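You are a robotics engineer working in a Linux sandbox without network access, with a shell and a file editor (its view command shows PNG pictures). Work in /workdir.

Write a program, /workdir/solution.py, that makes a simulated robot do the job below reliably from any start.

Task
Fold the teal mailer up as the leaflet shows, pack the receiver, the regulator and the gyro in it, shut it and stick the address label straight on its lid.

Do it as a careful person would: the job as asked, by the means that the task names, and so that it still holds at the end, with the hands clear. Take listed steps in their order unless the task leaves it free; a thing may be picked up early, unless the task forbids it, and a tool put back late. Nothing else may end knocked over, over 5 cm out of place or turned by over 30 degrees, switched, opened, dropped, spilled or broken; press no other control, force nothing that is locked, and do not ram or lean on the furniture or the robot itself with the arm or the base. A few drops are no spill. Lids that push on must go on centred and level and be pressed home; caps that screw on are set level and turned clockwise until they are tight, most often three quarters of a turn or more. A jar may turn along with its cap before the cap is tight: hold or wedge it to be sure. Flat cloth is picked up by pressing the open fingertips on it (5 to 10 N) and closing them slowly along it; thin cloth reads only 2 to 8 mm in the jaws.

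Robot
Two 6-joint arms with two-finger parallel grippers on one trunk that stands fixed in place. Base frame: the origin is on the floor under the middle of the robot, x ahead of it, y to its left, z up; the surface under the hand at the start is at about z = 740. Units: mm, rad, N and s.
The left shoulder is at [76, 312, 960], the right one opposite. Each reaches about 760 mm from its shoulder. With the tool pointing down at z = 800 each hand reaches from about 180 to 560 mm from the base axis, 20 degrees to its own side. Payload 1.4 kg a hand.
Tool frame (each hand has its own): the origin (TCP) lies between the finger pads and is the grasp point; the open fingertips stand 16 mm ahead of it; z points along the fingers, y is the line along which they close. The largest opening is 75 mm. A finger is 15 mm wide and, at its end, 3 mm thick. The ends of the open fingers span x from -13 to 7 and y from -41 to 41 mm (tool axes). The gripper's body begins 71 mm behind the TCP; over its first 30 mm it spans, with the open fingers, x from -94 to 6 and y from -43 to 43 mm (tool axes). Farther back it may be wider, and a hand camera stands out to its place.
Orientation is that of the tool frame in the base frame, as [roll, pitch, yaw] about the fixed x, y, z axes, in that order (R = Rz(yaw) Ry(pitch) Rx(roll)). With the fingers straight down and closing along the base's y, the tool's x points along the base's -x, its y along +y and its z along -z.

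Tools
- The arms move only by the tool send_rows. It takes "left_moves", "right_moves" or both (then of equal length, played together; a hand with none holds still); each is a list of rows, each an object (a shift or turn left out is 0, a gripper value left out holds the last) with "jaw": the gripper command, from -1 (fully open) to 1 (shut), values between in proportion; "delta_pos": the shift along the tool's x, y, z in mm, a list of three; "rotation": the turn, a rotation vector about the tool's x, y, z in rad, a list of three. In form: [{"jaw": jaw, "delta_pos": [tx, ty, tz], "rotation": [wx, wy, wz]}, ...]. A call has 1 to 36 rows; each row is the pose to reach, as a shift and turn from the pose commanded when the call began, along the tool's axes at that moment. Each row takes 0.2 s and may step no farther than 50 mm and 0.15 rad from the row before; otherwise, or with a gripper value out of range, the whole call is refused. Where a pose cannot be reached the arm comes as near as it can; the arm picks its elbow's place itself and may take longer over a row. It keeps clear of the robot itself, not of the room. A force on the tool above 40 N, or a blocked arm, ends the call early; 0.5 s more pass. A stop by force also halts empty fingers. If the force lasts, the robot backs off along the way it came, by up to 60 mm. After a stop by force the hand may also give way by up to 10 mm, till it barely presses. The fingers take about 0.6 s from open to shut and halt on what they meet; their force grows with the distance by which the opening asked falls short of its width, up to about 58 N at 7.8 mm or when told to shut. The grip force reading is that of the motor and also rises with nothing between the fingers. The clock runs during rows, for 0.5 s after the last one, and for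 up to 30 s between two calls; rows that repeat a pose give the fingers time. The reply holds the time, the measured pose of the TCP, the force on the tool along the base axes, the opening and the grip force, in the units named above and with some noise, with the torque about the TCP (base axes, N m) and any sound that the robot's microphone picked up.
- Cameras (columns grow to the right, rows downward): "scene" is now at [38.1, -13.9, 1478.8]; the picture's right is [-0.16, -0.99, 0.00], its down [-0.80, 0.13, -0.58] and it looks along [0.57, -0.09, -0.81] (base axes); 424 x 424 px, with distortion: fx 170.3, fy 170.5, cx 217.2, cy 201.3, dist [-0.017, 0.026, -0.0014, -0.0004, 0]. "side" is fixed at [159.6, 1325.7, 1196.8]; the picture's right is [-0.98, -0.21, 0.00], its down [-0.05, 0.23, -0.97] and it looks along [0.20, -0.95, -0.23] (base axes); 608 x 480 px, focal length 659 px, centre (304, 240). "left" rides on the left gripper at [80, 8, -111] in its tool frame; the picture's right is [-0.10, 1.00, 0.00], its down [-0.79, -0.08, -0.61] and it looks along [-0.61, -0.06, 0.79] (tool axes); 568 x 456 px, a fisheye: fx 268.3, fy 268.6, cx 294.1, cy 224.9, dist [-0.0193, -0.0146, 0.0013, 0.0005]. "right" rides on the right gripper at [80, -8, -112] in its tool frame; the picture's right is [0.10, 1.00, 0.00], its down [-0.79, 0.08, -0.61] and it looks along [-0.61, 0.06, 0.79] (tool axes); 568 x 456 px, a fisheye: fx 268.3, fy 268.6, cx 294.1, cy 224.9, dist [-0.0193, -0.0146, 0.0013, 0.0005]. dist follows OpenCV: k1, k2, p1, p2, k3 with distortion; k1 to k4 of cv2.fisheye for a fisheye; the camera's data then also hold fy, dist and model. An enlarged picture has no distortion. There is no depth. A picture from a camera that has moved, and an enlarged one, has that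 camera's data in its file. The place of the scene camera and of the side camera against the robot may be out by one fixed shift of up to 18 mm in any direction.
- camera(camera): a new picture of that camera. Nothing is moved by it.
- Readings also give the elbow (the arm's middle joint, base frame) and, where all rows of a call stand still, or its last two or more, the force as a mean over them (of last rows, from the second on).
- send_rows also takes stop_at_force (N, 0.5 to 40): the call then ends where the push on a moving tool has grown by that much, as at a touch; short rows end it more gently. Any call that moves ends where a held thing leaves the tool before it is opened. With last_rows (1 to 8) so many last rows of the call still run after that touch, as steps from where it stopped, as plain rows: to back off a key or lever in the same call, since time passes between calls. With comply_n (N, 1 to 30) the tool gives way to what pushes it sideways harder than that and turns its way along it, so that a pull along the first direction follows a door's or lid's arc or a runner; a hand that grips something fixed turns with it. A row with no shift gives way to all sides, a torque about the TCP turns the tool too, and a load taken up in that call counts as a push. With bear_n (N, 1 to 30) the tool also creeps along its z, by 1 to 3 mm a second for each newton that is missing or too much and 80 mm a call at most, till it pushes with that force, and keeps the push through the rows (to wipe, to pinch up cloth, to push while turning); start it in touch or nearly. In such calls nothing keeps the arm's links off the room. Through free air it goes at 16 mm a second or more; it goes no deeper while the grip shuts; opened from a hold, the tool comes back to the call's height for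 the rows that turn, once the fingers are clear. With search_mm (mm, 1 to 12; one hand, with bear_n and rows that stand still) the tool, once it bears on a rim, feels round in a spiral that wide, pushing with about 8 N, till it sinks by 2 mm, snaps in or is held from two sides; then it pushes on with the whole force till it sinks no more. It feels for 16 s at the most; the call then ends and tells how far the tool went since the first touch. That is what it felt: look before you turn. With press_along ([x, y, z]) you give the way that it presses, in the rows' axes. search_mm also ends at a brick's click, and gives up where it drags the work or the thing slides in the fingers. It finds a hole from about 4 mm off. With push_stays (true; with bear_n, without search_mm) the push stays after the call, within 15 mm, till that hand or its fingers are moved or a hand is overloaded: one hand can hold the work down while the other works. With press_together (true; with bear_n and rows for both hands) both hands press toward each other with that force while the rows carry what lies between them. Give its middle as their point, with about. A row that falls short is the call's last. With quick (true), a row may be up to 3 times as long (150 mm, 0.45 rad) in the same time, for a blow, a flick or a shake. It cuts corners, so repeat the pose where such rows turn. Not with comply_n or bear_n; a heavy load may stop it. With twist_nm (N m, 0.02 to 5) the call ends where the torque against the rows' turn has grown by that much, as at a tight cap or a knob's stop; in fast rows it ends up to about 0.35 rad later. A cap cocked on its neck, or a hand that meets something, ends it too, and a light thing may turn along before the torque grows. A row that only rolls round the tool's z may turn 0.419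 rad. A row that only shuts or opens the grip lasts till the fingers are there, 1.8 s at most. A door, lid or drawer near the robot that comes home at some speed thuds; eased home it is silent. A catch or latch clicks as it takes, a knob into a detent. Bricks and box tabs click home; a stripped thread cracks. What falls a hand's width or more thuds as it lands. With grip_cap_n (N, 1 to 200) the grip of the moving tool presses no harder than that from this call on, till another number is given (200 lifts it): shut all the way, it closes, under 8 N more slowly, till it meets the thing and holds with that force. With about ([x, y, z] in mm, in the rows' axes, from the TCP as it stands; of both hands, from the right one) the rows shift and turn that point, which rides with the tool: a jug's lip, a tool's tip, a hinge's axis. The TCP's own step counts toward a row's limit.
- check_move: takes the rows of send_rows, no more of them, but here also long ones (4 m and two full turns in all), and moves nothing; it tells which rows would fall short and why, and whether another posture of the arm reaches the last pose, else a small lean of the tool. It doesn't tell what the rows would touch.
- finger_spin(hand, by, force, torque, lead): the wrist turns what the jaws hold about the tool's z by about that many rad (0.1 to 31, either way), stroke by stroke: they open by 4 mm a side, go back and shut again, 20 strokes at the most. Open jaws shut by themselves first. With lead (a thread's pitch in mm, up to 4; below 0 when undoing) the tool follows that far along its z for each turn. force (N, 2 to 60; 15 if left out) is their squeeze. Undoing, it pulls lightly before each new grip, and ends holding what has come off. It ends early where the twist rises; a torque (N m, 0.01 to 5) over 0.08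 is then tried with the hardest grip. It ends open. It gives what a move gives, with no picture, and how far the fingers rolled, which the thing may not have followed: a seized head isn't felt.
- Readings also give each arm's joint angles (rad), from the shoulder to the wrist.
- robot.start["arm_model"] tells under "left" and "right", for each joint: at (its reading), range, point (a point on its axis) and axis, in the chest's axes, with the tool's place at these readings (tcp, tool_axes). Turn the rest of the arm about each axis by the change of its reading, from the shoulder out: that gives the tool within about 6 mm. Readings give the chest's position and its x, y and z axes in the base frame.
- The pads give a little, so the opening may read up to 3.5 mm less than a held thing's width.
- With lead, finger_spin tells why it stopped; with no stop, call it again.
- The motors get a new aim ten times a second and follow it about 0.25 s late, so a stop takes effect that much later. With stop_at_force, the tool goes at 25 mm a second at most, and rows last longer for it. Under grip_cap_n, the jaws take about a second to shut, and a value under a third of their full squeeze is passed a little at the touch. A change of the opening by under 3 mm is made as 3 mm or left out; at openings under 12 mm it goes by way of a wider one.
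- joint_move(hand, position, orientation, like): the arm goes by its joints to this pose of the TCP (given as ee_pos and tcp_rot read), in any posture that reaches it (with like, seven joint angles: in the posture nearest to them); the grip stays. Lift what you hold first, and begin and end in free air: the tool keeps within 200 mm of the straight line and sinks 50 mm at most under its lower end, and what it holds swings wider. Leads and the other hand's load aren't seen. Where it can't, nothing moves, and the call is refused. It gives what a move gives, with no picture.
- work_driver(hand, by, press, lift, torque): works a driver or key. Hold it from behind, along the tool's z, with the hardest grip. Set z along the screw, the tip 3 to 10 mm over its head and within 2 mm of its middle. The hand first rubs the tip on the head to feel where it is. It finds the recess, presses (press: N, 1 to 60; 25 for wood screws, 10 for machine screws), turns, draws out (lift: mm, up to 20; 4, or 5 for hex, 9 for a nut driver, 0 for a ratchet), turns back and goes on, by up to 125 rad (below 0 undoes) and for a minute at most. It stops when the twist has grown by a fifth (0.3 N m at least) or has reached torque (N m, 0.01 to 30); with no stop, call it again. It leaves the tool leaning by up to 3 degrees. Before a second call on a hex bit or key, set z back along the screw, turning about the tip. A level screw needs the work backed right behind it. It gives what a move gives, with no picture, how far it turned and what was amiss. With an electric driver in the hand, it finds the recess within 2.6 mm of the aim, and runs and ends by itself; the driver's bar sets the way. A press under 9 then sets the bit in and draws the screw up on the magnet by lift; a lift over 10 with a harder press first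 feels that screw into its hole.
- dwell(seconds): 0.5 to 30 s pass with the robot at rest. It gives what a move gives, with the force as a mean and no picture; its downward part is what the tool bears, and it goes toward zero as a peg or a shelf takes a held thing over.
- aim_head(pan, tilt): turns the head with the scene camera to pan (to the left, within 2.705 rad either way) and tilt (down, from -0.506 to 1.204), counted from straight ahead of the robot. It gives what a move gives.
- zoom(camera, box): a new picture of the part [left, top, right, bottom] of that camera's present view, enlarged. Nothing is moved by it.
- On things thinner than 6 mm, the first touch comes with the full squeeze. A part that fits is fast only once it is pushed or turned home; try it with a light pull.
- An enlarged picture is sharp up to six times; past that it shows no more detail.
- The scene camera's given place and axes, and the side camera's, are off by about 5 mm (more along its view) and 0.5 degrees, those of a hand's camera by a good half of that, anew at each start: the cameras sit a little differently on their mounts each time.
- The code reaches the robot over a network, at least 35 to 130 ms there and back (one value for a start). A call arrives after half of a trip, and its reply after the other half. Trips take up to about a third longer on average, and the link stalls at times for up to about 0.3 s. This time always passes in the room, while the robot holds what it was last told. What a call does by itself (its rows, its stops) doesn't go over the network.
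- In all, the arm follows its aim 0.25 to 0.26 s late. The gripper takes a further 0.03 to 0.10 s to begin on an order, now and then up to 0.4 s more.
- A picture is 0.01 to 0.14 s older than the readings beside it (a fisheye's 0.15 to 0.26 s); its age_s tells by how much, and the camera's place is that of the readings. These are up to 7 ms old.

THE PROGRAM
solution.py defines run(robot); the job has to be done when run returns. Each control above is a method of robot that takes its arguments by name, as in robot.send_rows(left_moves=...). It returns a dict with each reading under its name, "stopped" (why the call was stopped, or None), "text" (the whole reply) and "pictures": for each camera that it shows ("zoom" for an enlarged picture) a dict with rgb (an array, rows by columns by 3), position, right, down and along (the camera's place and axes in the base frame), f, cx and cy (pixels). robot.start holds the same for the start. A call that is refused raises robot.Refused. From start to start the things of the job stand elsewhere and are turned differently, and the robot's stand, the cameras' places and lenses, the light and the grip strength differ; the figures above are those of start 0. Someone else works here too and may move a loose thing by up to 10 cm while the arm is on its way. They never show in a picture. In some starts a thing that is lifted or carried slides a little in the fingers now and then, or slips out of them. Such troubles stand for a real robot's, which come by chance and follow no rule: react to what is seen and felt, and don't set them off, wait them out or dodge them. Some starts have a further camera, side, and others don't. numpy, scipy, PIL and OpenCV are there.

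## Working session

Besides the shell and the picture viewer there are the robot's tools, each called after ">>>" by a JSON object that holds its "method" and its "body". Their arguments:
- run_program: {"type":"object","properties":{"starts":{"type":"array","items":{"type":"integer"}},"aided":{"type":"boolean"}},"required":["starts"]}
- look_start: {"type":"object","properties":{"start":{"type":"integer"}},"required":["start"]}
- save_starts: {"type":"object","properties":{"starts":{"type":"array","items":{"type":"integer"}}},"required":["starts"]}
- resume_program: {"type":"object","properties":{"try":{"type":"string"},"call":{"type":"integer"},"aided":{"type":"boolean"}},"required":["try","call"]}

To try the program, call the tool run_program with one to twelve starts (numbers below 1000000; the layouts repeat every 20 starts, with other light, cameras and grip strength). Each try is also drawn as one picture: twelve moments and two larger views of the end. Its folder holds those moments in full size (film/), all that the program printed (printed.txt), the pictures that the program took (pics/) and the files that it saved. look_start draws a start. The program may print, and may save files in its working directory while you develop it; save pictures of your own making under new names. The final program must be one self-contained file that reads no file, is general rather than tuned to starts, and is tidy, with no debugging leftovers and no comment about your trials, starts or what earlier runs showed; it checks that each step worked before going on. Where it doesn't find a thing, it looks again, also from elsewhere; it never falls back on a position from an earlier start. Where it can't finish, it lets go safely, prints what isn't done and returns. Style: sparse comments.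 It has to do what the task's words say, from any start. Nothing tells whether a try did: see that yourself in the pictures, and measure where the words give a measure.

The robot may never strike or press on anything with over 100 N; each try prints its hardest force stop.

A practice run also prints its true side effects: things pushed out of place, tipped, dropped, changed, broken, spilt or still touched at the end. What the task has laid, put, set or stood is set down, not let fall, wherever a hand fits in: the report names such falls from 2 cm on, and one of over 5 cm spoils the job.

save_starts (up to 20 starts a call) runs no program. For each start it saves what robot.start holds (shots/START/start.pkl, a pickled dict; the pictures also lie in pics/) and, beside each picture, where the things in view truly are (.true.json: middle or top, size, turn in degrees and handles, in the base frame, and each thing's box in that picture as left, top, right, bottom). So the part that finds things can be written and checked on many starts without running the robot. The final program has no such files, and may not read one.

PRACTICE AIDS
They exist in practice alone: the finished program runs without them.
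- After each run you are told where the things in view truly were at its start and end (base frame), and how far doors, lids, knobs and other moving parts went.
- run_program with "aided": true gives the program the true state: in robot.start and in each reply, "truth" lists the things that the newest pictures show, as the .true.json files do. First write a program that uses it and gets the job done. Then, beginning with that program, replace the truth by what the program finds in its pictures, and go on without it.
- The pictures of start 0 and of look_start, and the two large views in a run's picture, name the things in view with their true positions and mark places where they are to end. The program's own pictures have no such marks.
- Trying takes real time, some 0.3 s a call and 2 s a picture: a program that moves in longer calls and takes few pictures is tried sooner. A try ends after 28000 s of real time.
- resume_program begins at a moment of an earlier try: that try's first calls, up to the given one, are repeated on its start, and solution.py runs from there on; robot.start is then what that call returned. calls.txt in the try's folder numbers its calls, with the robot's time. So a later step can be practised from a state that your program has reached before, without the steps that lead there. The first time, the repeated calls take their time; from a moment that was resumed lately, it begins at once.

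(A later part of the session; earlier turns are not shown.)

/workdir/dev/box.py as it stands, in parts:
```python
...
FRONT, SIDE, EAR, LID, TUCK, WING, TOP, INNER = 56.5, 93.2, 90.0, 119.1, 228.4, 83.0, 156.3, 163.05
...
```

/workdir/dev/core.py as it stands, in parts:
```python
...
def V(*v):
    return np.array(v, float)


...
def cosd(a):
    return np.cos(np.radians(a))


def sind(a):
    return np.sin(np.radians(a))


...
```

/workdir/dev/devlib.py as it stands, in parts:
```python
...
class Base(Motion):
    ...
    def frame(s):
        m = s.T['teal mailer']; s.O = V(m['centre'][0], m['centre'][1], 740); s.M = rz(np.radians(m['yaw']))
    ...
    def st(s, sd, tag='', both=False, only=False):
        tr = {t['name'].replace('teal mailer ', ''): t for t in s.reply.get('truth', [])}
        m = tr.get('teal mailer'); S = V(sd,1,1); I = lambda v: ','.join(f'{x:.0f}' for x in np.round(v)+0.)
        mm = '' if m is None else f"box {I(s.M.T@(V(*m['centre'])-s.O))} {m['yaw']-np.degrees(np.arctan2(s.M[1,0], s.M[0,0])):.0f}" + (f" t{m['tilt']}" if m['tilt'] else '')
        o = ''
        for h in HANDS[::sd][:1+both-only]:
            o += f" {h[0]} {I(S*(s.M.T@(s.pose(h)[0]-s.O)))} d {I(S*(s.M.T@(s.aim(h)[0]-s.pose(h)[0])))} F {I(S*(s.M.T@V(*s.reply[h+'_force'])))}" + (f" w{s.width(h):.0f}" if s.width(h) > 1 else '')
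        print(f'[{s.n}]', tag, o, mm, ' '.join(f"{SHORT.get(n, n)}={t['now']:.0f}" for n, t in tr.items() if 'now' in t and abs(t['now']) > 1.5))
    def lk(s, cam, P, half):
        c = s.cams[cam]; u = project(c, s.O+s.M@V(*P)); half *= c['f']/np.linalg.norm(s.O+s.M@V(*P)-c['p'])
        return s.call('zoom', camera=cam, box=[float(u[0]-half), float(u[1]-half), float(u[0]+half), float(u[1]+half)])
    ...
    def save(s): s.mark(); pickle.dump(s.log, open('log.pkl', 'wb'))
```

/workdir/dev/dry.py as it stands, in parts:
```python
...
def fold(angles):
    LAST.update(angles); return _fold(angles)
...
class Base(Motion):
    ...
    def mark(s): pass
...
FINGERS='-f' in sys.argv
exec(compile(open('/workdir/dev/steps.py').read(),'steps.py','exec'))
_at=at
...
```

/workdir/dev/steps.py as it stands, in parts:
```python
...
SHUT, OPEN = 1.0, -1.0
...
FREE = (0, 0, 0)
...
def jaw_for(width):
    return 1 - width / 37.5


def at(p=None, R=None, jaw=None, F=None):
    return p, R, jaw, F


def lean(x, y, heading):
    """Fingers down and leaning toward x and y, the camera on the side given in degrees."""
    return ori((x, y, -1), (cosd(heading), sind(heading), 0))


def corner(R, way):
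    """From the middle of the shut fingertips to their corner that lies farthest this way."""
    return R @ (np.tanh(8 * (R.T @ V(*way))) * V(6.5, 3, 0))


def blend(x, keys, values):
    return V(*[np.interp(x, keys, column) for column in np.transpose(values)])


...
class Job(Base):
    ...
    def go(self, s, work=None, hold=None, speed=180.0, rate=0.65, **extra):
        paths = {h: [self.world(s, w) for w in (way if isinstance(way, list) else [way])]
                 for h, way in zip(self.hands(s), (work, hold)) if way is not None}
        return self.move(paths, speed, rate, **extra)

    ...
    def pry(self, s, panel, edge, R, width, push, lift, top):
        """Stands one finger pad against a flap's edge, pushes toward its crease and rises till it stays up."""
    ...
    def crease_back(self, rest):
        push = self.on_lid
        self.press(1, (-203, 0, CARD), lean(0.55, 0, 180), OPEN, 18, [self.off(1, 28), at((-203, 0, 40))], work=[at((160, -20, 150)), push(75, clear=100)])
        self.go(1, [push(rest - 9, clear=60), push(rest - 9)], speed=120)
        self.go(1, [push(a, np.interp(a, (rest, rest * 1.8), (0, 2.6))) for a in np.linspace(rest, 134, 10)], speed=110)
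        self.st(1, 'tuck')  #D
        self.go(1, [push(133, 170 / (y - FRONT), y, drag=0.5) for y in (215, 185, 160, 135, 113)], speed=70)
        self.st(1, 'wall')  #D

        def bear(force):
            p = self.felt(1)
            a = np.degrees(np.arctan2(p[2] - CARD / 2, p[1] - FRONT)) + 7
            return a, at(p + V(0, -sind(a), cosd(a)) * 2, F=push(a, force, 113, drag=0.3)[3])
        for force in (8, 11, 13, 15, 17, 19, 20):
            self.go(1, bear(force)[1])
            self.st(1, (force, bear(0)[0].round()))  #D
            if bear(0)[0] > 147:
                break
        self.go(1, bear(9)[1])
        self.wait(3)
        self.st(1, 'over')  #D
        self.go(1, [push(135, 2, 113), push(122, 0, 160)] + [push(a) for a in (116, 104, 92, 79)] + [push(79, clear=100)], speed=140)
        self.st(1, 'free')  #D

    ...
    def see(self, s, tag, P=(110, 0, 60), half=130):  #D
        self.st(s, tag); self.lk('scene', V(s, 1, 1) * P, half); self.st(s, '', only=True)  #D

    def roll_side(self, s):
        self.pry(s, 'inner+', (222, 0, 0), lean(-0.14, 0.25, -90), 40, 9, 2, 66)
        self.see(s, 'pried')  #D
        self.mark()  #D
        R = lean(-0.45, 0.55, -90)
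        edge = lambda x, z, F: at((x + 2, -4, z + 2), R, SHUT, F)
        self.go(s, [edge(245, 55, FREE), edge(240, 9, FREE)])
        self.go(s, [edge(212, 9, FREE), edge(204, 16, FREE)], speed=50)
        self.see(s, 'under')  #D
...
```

>>> {"method": "resume_program", "body": {"try": "051_start18", "call": 34, "aided": true}}

```text
start 18: the program ran to its end; ended at 210 s after 58 calls; force stops 0; side effects: ml box front is still touched; picture: runs/052_start18/film.png
truly, at the start (base frame, mm): teal mailer middle [311.0, -14.0, 741.0], turned -72.0 degrees; receiver middle [422.0, 374.0, 752.0], turned -10.0 degrees; teal mailer inside top [315.0, -13.0, 743.0], turned -72.0 degrees; regulator middle [412.0, 300.0, 753.0], turned -3.0 degrees; gyro middle [432.0, 449.0, 752.0], turned -1.0 degrees; address label middle [358.0, -368.0, 815.0], turned -70.0 degrees; teal mailer front wall middle [227.0, -40.0, 741.0], turned to 0.0 degrees (shut 90.0, open 0.0); sunscreen middle [265.0, 585.0, 781.0], turned -100.0 degrees; teal mailer right front ear middle [263.0, -150.0, 741.0], turned to -0.0 degrees (shut 90.0, open 0.0); teal mailer right outer wall middle [349.0, -133.0, 741.0], turned to -0.0 degrees (shut 90.0, open 0.0); teal mailer right wall top middle [359.0, -166.0, 741.0], turned to 0.0 degrees (shut 90.0, open 0.0); teal mailer back wall middle [395.0, 13.0, 741.0], turned to -0.0 degrees (shut 90.0, open 0.0); teal mailer left front ear middle [194.0, 69.0, 741.0], turned to -0.0 degrees (shut 90.0, open 0.0); teal mailer right back ear middle [428.0, -97.0, 741.0], turned to 0.0 degrees (shut 90.0, open 0.0); teal mailer left outer wall middle [273.0, 105.0, 741.0], turned to -0.0 degrees (shut 90.0, open 0.0);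 teal mailer right inner wall middle [370.0, -199.0, 741.0], turned to 0.0 degrees (shut 90.0, open 0.0)
truly, at the end (base frame, mm): teal mailer middle [377.0, -3.0, 742.0], turned -94.0 degrees; receiver middle [422.0, 374.0, 752.0], turned -10.0 degrees; teal mailer inside top [381.0, -3.0, 743.0], turned -94.0 degrees; regulator middle [412.0, 300.0, 753.0], turned -3.0 degrees; gyro middle [432.0, 449.0, 752.0], turned -1.0 degrees; address label middle [358.0, -368.0, 815.0], turned -70.0 degrees; teal mailer right front ear middle [311.0, -114.0, 772.0], turned to -1.1 degrees (shut 90.0, open 0.0); teal mailer left inner wall middle [383.0, 102.0, 810.0], turned to 74.2 degrees (shut 90.0, open 0.0); teal mailer front wall middle [319.0, 1.0, 773.0], turned to 86.9 degrees (shut 90.0, open 0.0); teal mailer left front ear middle [349.0, 89.0, 773.0], turned to 89.5 degrees (shut 90.0, open 0.0); teal mailer left wall top middle [385.0, 130.0, 794.0], turned to 30.9 degrees (shut 90.0, open 0.0); teal mailer right outer wall middle [369.0, -128.0, 742.0], turned to 0.2 degrees (shut 90.0, open 0.0); teal mailer left outer wall middle [384.0, 110.0, 766.0], turned to 51.5 degrees (shut 90.0, open 0.0); teal mailer left back ear middle [418.0, 87.0, 775.0], turned to 83.9 degrees (shut 90.0, open 0.0); teal mailer left lid wing middle [455.0, 98.0, 859.0], turned to 0.2 degrees (shut 90.0, open 0.0); teal mailer right wall top middle [367.0, -163.0, 743.0], turned to -0.0 degrees (shut 90.0, open 0.0)
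truly, parts that move: teal mailer front wall turns from 90 (shut) to 0 (open) degrees: 0 at the start, 0 to 136 on the way, 86.9 at the end; teal mailer right front ear turns from 90 (shut) to 0 (open) degrees: -0 at the start, -2.8 to -0 on the way, -1.1 at the end; teal mailer right outer wall turns from 90 (shut) to 0 (open) degrees: -0 at the start, -0 to 0.5 on the way, 0.2 at the end; teal mailer right wall top turns from 90 (shut) to 0 (open) degrees: 0 at the start, 0 to 0 on the way, -0 at the end; teal mailer back wall turns from 90 (shut) to 0 (open) degrees: -0 at the start, -0 to 144.5 on the way, 84 at the end; teal mailer left front ear turns from 90 (shut) to 0 (open) degrees: -0 at the start, -2.8 to 171.1 on the way, 89.5 at the end; teal mailer right back ear turns from 90 (shut) to 0 (open) degrees: 0 at the start, -18.6 to 0.1 on the way, -6 at the end; teal mailer left outer wall turns from 90 (shut) to 0 (open) degrees: -0 at the start, -0.1 to 90.5 on the way, 51.5 at the end
d 0,0,-1 F -1,-1,-2 box 0,0,2 0 F=87 Lfe=99 Lbe=84
[62] look  r 63,-61,30 d -5,4,5 F -2,0,17 w2 box 0,0,2 0 F=87 Lfe=99 Lbe=84
MARK 62
[65] pried  l 170,0,57 d -1,0,1 F 5,1,4 w40 box 1,0,1 0 Li=46 F=86 Lt=14 Lbe=84 Lfe=99
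[66] free  l 203,0,63 d 1,0,-1 F 1,0,-1 w40 box 1,0,2 0 Li=19 F=86 Lt=2 Lbe=84 Lfe=99
[66] pried  l 203,0,63 d 1,0,-1 F 1,0,-1 w40 box 1,0,2 0 Li=19 F=86 Lt=2 Lbe=84 Lfe=99
[67]   box 1,0,2 0 Li=19 F=86 Lt=2 Lbe=84 Lfe=99
MARK 67
[69] under  l 216,-4,16 d -10,0,2 F 2,0,0 box 1,0,1 0 Li=24 F=87 Lt=4 Rbe=-6 B=84 Lfe=99
[70]   box 1,0,1 0 Li=24 F=87 Lt=4 Rbe=-6 B=84 Lfe=99
[71] (45, 112)  l 171,-3,85 d 3,-1,-4 F 1,-1,-2 box 1,1,1 0 Li=36 F=87 Lt=11 Lo=27 Lfe=99 Lbe=84
[72]   box 1,1,1 0 Li=36 F=87 Lt=11 Lo=27 Lfe=99 Lbe=84
[73] (100, 104)  l 70,-3,109 d 8,-1,-5 F 1,-1,0 box 1,1,1 0 Li=36 Lt=11 F=87 Lo=84 Lfe=99 Lbe=88
[74]   box 1,1,1 0 Li=36 Lt=11 F=87 Lo=84 Lfe=99 Lbe=88
MARK 74
[75] 60  l 81,-6,89 d 7,2,0 F 0,-1,2 w67 box 1,1,1 0 Li=47 Lt=15 F=87 Lfe=99 Lo=90 Lbe=90
[76]   box 1,1,1 0 Li=47 Lt=15 F=87 Lfe=99 Lo=90 Lbe=90
[77] 90  l 80,-8,67 d 2,4,3 F 0,-1,2 w74 box 1,1,1 0 Lt=16 Li=77 Lfe=99 Lo=90 F=87 Lbe=90
[78]   box 1,1,1 0 Lt=16 Li=77 Lfe=99 Lo=90 F=87 Lbe=90
[79] 135  l 79,-8,37 d 0,3,4 F -1,0,2 w48 box 1,1,1 0 Li=121 Lfe=92 Lt=13 Lo=87 Lbe=89 F=87 B=83
[80]   box 1,1,1 0 Li=121 Lfe=92 Lt=13 Lo=87 Lbe=89 F=87 B=83
MARK 80
[81] 150  l 81,-10,28 d -2,5,5 F -1,1,2 w33 box 1,1,1 0 Lfe=91 Li=136 Lo=90 Lt=12 Lbe=90 F=87 B=84
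[82]   box 1,1,1 0 Lfe=91 Li=136 Lo=90 Lt=12 Lbe=90 F=87 B=84
[83] 165  l 83,-10,24 d 1,4,2 F -1,0,2 w24 box 1,1,1 0 Lfe=90 Li=133 Lo=90 Lt=25 Lbe=90 F=87 B=84
[84]   box 1,1,1 0 Lfe=90 Li=133 Lo=90 Lt=25 Lbe=90 F=87 B=84
[85]  ! stopped in row 2 (left hand): the held thing left the tool; the commanded pose is now the measured one
[85] 180  l 90,-9,24 d 0,0,0 F 0,0,1 w13 box -1,2,2 0 Lfe=90 Li=122 Lo=90 Lt=52 Lbe=90 F=86 B=84
[86]   box -1,2,2 0 Lfe=90 Li=122 Lo=90 Lt=52 Lbe=90 F=86 B=84
[87] shut  l 93,-9,23 d -3,1,1 F -3,0,0 w8 box -2,1,2 0 Lfe=90 Li=123 Lo=90 Lt=57 Lbe=90 F=86 B=84
[88]   box -2,1,2 0 Lfe=90 Li=123 Lo=90 Lt=57 Lbe=90 F=86 B=84
MARK 88
[89] down  l 92,-12,20 d -2,4,3 F -3,0,13 w8 box -2,1,2 0 Lfe=90 Li=122 Lo=90 Lt=58 Lbe=90 F=86 B=84
[90]   box -2,1,2 0 Lfe=90 Li=122 Lo=90 Lt=58 Lbe=90 F=86 B=84
[91] free  l 92,-38,93 d -1,0,0 F 0,0,-2 w36 box -3,-1,2 0 Li=74 F=87 Lfe=90 Lt=31 Lo=52 Lbe=84
[92] look  r 58,-58,33 d 1,2,0 F 0,-1,1 w2 box -3,-1,2 0 Li=74 F=87 Lfe=90 Lt=31 Lo=52 Lbe=84
MARK 92
MARK 92
```

```bash
cd /workdir; head -24 runs/052*/printed.txt | cut -c1-150; ls runs/052*/pics/*.png | tail -6; ./mont 52 3 500 $(ls runs/052*/pics/*.png | tail -3 | sed 's/.*\/\([0-9]*\)_.*/\1/')
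```

```text
[38] tuck  r 62,-75,131 d -6,11,6 F -1,2,0 box 0,0,2 0 Rw=30 L=7
[39] wall  r 41,19,45 d -4,4,3 F 1,-2,5 box 0,0,1 0 B=135 L=2 Rw=30 F=77
[40] (8, np.float64(145.0))  r 41,13,40 d 0,5,4 F -3,4,7 box 0,0,1 0 B=140 Rbe=-6 L=2 Rw=30 Lbe=-6 F=77
[41] (11, np.float64(150.0))  r 41,10,36 d 0,2,2 F -1,5,12 box 0,0,1 0 B=143 Rbe=-12 L=2 Rw=30 F=77 Lbe=-12
[43] over  r 41,10,36 d 0,-1,-2 F 0,3,7 box 0,0,1 0 B=144 Rbe=-19 L=2 Rw=30 F=76 Lbe=-19
[44] free  r 157,107,174 d -1,2,2 F -1,-3,1 box 0,0,2 0 Rw=30 Lbe=-6 Rbe=-6
[45] look  r 157,107,174 d -1,2,2 F -1,-3,1 box 0,0,2 0 Rw=30 Lbe=-6 Rbe=-6
MARK 45
[48] holds  l 203,0,61 d 0,0,-1 F 0,-1,-1 w75 r -63,-62,30 d 5,4,5 F 2,0,15 w2 box 0,-2,2 0 F=87 Lbe=-6 Rbe=-6
[49] look  r 63,-62,30 d -5,4,5 F -2,0,15 w2 box 0,-2,2 0 F=87 Lbe=-6 Rbe=-6
MARK 49
[52] back  l 59,50,37 d -1,-5,-3 F 0,-1,0 box 0,0,1 0 Lbe=146 F=87 B=61
[53] free  l 157,14,85 d -1,0,0 F -1,0,-1 box 0,0,1 0 F=87 Lbe=84
[55] stood  l 55,53,181 d 1,7,2 F 0,2,0 box 0,0,2 0 t1 F=87 L=2 Rw=30 Rbe=-6 B=92
[56] free  l 201,0,170 d -1,0,0 F 1,2,0 box 0,0,2 0 F=87 Rbe=-6 B=84 Rw=30
[57] look  r 63,-61,30 d -5,4,5 F -2,1,17 w2 box 0,0,2 0 F=87 Rbe=-6 B=84 Rw=30
MARK 57
[60] front  l 62,-41,28 d -1,10,4 F 3,0,2 box 0,0,2 0 Lfe=171 F=87 Lbe=84 B=84
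[61] free  l 157,-34,86 d 0,0,-1 F -1,-1,-2 box 0,0,2 0 F=87 Lfe=99 Lbe=84
[62] look  r 63,-61,30 d -5,4,5 F -2,0,17 w2 box 0,0,2 0 F=87 Lfe=99 Lbe=84
MARK 62
[65] pried  l 170,0,57 d -1,0,1 F 5,1,4 w40 box 1,0,1 0 Li=46 F=86 Lt=14 Lbe=84 Lfe=99
[66] free  l 203,0,63 d 1,0,-1 F 1,0,-1 w40 box 1,0,2 0 Li=19 F=86 Lt=2 Lbe=84 Lfe=99
[66] pried  l 203,0,63 d 1,0,-1 F 1,0,-1 w40 box 1,0,2 0 Li=19 F=86 Lt=2 Lbe=84 Lfe=99
runs/052_start18/pics/109_zoom.png
runs/052_start18/pics/111_zoom.png
runs/052_start18/pics/113_zoom.png
runs/052_start18/pics/116_zoom.png
runs/052_start18/pics/118_zoom.png
runs/052_start18/pics/120_zoom.png
(1500, 500) 3
```

View /workdir/pics/a.png

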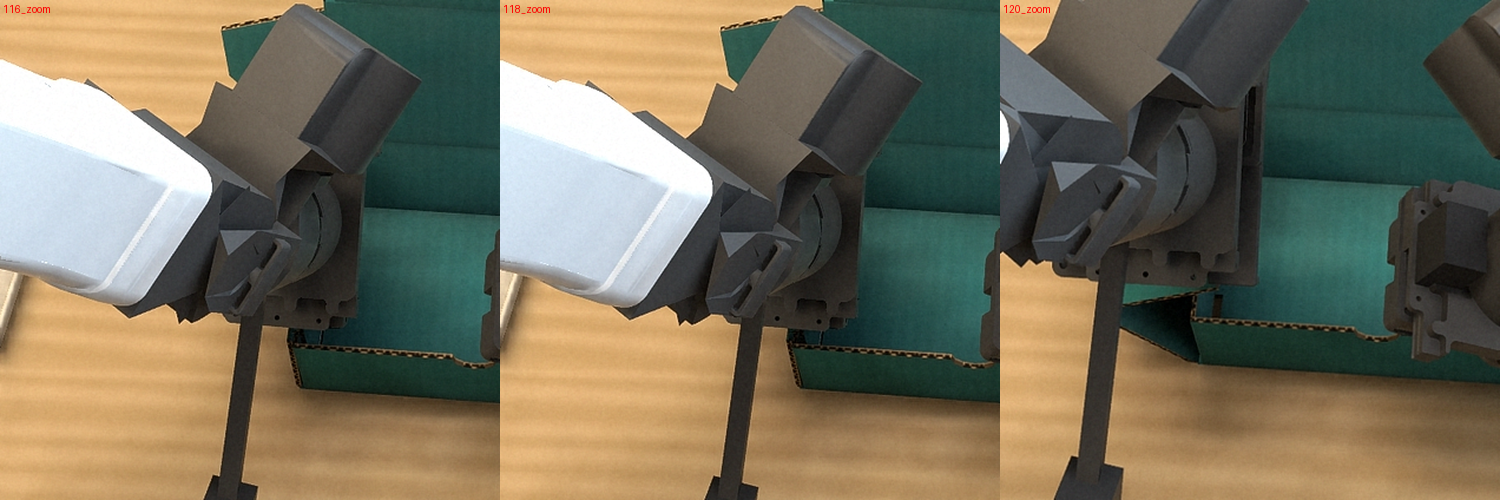

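```bash
cd /workdir; python3 - <<'E'
s=open('dev/steps.py').read()
s=s.replace("p[1] - FRONT)) + 7","p[1] - FRONT))").replace("if bear(0)[0] > 147:","if bear(0)[0] > 148:")
a=s.index("    def roll_side")
new='''    def raise_side(self, s):
        self.pry(s, 'inner+', (222, 0, 0), lean(-0.14, 0.25, -90), 40, 9, 2, 66)
        R = lean(-0.45, 0.55, -90)
        edge = lambda x, z, F: at((x + 2, -4, z + 2), R, SHUT, F)
        self.go(s, [edge(245, 55, FREE), edge(240, 9, FREE)])
        way = [edge(SIDE + r * cosd(a), r * sind(a), 1.6 * V(-sind(a), 0, cosd(a))) for a, r in zip((15, 30, 45, 60, 74, 86, 97), (110, 110, 106, 100, 94, 88, 84))]
        self.go(s, [edge(212, 9, FREE), edge(204, 16, FREE)] + way, speed=60)
        self.st(s, 'raised')  #D

    def roll_side(self, s):
        def bend(a, r, width=None):
            R = lean(np.interp(a, (45, 120), (-0.45, -0.05)), 0.6, -90)
            top = min(a - 32, 88)
            Q, t = fold({'outer+': 90, 'top+': top, 'inner+': a - top})['inner+']
            tip = Q @ V(INNER + r, -10, 0) + t - corner(R, Q[:, 2]) * V(0, 1, 1) - 1.5 * Q[:, 2] * V(1, 0, 0)
            width = 96 - tip[0] if width is None else width
            force = np.interp(r, (15, 25, 40), (8, 5.6, 3.8)) * blend(a, (45, 90, 135), [(-0.8, 0, -0.6), (-0.2, 0, -1), (0.2, 0, -1)])
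            return at(tip + R[:, 1] * np.sign(R[0, 1]) * width / 2, R, jaw_for(width), force)
        for a, r in ((48, 15), (62, 15), (76, 16), (90, 18)):
            way = bend(a, r, 0)
            self.go(s, way, at(F=(-0.6 * way[3][0], 0, -15)), speed=30)
            self.st(s, a)  #D
        self.see(s, 'top')  #D
        self.mark()  #D
        for way in (bend(98, 27, 45), bend(110, 36, 62), bend(135, 41, 50)):
            self.go(s, way, at(F=(0, 0, -15)), speed=40)
            self.st(s, 'over')  #D
        self.see(s, 'over')  #D
        self.mark()  #D
        for a in (150, 165, 180):
            self.go(s, bend(a, 42), speed=40)
            self.see(s, a)  #D
        self.go(s, [at(jaw=SHUT)] * 5, grip_cap_n=12)
        self.see(s, 'shut')  #D
        self.mark()  #D
        self.go(s, at(F=(0, 0, -22)))
        self.see(s, 'down')  #D
        self.go(s, [at(F=FREE), at(jaw=jaw_for(35)), at(self.tip(s) + V(0, -30, 70))], grip_cap_n=200)
        self.st(s, 'free')  #D
'''
s=s[:a]+new
open('dev/steps.py','w').write(s)
E
cat > dev/e.py <<'E'
def run(robot):
    b = Job(robot)
    def look(P, half):
        b.lk('scene', P, half); b.st(1, 'look'); b.frame(); b.mark()
    b.raise_side(-1); b.mark(); b.roll_side(-1); b.go(-1, at((230,-40,150))); look((-60, 0, 30), 100)
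    b.save()
E
./mk dev/e.py 52 62
```

```text
(no output)
```

>>> {"method": "resume_program", "body": {"try": "052_start18", "call": 62, "aided": true}}

```text
start 18: the program ran to its end; ended at 210 s after 28 calls; force stops 1, the hardest at 40 N; side effects: ml box front is still touched; picture: runs/053_start18/film.png
truly, at the start (base frame, mm): teal mailer middle [311.0, -14.0, 741.0], turned -72.0 degrees; receiver middle [422.0, 374.0, 752.0], turned -10.0 degrees; teal mailer inside top [315.0, -13.0, 743.0], turned -72.0 degrees; regulator middle [412.0, 300.0, 753.0], turned -3.0 degrees; gyro middle [432.0, 449.0, 752.0], turned -1.0 degrees; address label middle [358.0, -368.0, 815.0], turned -70.0 degrees; teal mailer front wall middle [227.0, -40.0, 741.0], turned to 0.0 degrees (shut 90.0, open 0.0); sunscreen middle [265.0, 585.0, 781.0], turned -100.0 degrees; teal mailer right front ear middle [263.0, -150.0, 741.0], turned to -0.0 degrees (shut 90.0, open 0.0); teal mailer right outer wall middle [349.0, -133.0, 741.0], turned to -0.0 degrees (shut 90.0, open 0.0); teal mailer right wall top middle [359.0, -166.0, 741.0], turned to 0.0 degrees (shut 90.0, open 0.0); teal mailer back wall middle [395.0, 13.0, 741.0], turned to -0.0 degrees (shut 90.0, open 0.0); teal mailer left front ear middle [194.0, 69.0, 741.0], turned to -0.0 degrees (shut 90.0, open 0.0); teal mailer right back ear middle [428.0, -97.0, 741.0], turned to 0.0 degrees (shut 90.0, open 0.0); teal mailer left outer wall middle [273.0, 105.0, 741.0], turned to -0.0 degrees (shut 90.0, open 0.0); teal mailer right inner wall middle [370.0, -199.0, 741.0], turned to 0.0 degrees (shut 90.0, open 0.0)
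truly, at the end (base frame, mm): teal mailer middle [376.0, -2.0, 742.0], turned -93.0 degrees; receiver middle [422.0, 374.0, 752.0], turned -10.0 degrees; teal mailer inside top [380.0, -2.0, 743.0], turned -93.0 degrees; regulator middle [412.0, 300.0, 753.0], turned -3.0 degrees; gyro middle [432.0, 449.0, 752.0], turned -1.0 degrees; address label middle [358.0, -368.0, 815.0], turned -70.0 degrees; teal mailer right front ear middle [311.0, -113.0, 772.0], turned to -1.1 degrees (shut 90.0, open 0.0); teal mailer front wall middle [318.0, 2.0, 773.0], turned to 87.2 degrees (shut 90.0, open 0.0); teal mailer right outer wall middle [369.0, -126.0, 742.0], turned to 0.8 degrees (shut 90.0, open 0.0); teal mailer right wall top middle [367.0, -161.0, 743.0], turned to -0.0 degrees (shut 90.0, open 0.0); teal mailer right back ear middle [432.0, -120.0, 771.0], turned to -6.0 degrees (shut 90.0, open 0.0); teal mailer back wall middle [436.0, -5.0, 773.0], turned to 83.3 degrees (shut 90.0, open 0.0); teal mailer right lid wing middle [429.0, -107.0, 861.0], turned to 29.6 degrees (shut 90.0, open 0.0); teal mailer right inner wall middle [365.0, -195.0, 743.0], turned to -0.0 degrees (shut 90.0, open 0.0); teal mailer left inner wall middle [382.0, 113.0, 819.0], turned to 51.2 degrees (shut 90.0, open 0.0); teal mailer left wall top middle [383.0, 133.0, 793.0], turned to 31.6 degrees (shut 90.0, open 0.0)
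truly, parts that move: teal mailer front wall turns from 90 (shut) to 0 (open) degrees: 0 at the start, 0 to 87.6 on the way, 87.2 at the end; teal mailer right front ear turns from 90 (shut) to 0 (open) degrees: -0 at the start, -1.2 to -0 on the way, -1.1 at the end; teal mailer right outer wall turns from 90 (shut) to 0 (open) degrees: -0 at the start, -0 to 1 on the way, 0.8 at the end; teal mailer right wall top turns from 90 (shut) to 0 (open) degrees: 0 at the start, 0 to 0 on the way, -0 at the end; teal mailer back wall turns from 90 (shut) to 0 (open) degrees: -0 at the start, -0 to 144.5 on the way, 83.3 at the end; teal mailer left front ear turns from 90 (shut) to 0 (open) degrees: -0 at the start, -1.2 to 171.1 on the way, 89.3 at the end; teal mailer right back ear turns from 90 (shut) to 0 (open) degrees: 0 at the start, -18.6 to 0.1 on the way, -6 at the end; teal mailer left outer wall turns from 90 (shut) to 0 (open) degrees: -0 at the start, -0.1 to 90.7 on the way, 57.6 at the end
,1 0 Li=46 F=86 Lt=14 Lbe=84 Lfe=99
[66] free  l 203,-1,62 d 1,1,0 F 0,0,-1 w40 box 1,0,2 0 Li=19 F=87 Lt=2 Lbe=84 Lfe=99
[68] raised  l 78,-2,91 d 7,-2,-5 F 2,-2,2 box 2,1,1 -1 Li=30 Lt=8 F=86 Lo=90 Lfe=99 Lbe=90
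MARK 68
[69] 48  l 69,-6,86 d 13,2,-2 F 3,0,2 box 2,1,1 0 Li=43 Lt=16 F=87 Lfe=99 Lo=91 Lbe=93
[70] 62  l 67,-7,81 d 11,2,0 F 3,-1,4 box 2,1,1 0 Li=46 Lt=23 Lfe=99 Lo=91 F=87 Lbe=93
[71] 76  l 64,-7,77 d 9,2,1 F 1,0,4 box 2,1,1 0 Li=49 Lt=31 Lfe=99 Lo=91 F=86 Lbe=93
[72] 90  l 63,-7,69 d 6,2,4 F 1,1,4 box 2,1,1 0 Li=50 Lt=46 Lfe=99 Lo=90 F=86 Lbe=90 B=82
[72] top  l 63,-7,69 d 6,2,4 F 1,1,4 box 2,1,1 0 Li=50 Lt=46 Lfe=99 Lo=90 F=86 Lbe=90 B=82
[73]   box 2,1,1 0 Li=50 Lt=46 Lfe=99 Lo=90 F=86 Lbe=90 B=82
MARK 73
[74] over  l 59,-6,71 d 24,2,-6 F -4,-2,9 w45 box 2,1,1 0 Li=52 Lt=61 Lfe=99 F=86 Lo=77 Lbe=87
[75] over  l 51,-6,72 d 32,2,-16 F -3,-4,11 w61 box 2,1,1 0 Li=52 Lt=62 Lfe=99 F=86 Lo=77 Lbe=87
[76] over  l 55,-5,67 d 25,1,-28 F -1,-10,22 w50 box 2,1,1 0 Li=56 Lt=59 Lfe=100 F=86 Lo=78 Lbe=87 B=83
[76] over  l 55,-5,67 d 25,1,-28 F -1,-10,22 w50 box 2,1,1 0 Li=56 Lt=59 Lfe=100 F=86 Lo=78 Lbe=87 B=83
[77]   box 2,1,1 0 Li=56 Lt=59 Lfe=100 F=86 Lo=78 Lbe=87 B=83
MARK 77
[78] 150  l 57,-1,64 d 23,-3,-32 F -1,-10,25 w33 box 2,1,1 -1 Li=57 Lt=58 Lfe=107 Lo=81 F=87 Lbe=95 B=84
[79]   box 2,1,1 -1 Li=57 Lt=58 Lfe=107 Lo=81 F=87 Lbe=95 B=84
[80] 165  l 50,12,60 d 34,-18,-34 F -4,-1,12 w23 box 2,1,1 -1 Li=71 Lt=46 Lo=84 Lfe=108 Lbe=88 F=88 B=84
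[81]   box 2,1,1 -1 Li=71 Lt=46 Lo=84 Lfe=108 Lbe=88 F=88 B=84
[82] 180  l 51,16,56 d 39,-27,-34 F -3,-1,11 w12 box 2,1,1 -1 Li=79 Lt=40 Lo=84 Lbe=88 Lfe=107 F=88 B=84
[83]   box 2,1,1 -1 Li=79 Lt=40 Lo=84 Lbe=88 Lfe=107 F=88 B=84
[84] shut  l 56,15,53 d 34,-26,-31 F -3,0,9 box 2,1,1 -1 Li=82 Lt=39 Lo=84 Lbe=88 Lfe=104 F=88 B=84
[85]   box 2,1,1 -1 Li=82 Lt=39 Lo=84 Lbe=88 Lfe=104 F=88 B=84
MARK 85
[86]  ! left hand out of reach, approached as far as the arm can: row 9 (row 9: the arm would meet the robot's body; short by 9.0 mm and 0.035 rad) | stopped in row 9 (left hand): the force on the tool passed its limit at 40 N (the readings are from after th
[86] down  l 56,6,30 d 0,0,0 F -1,1,1 box -4,4,3 0 t1 Li=92 Lo=87 Lfe=89 Lt=51 Lbe=89 F=86 B=84
[87]   box -4,4,3 0 t1 Li=92 Lo=87 Lfe=89 Lt=51 Lbe=89 F=86 B=84
[88] free  l 63,-31,95 d -8,7,5 F 1,0,-2 w35 box -5,-2,2 1 Li=59 F=87 Lfe=89 Lt=35 Lo=58 Lbe=84
[90] look  r 57,-58,33 d -1,4,1 F 0,0,0 w2 box -4,-2,2 1 F=87 Rbe=-6 B=83 Rw=30 Li=51 Lt=32
MARK 90
MARK 90
```

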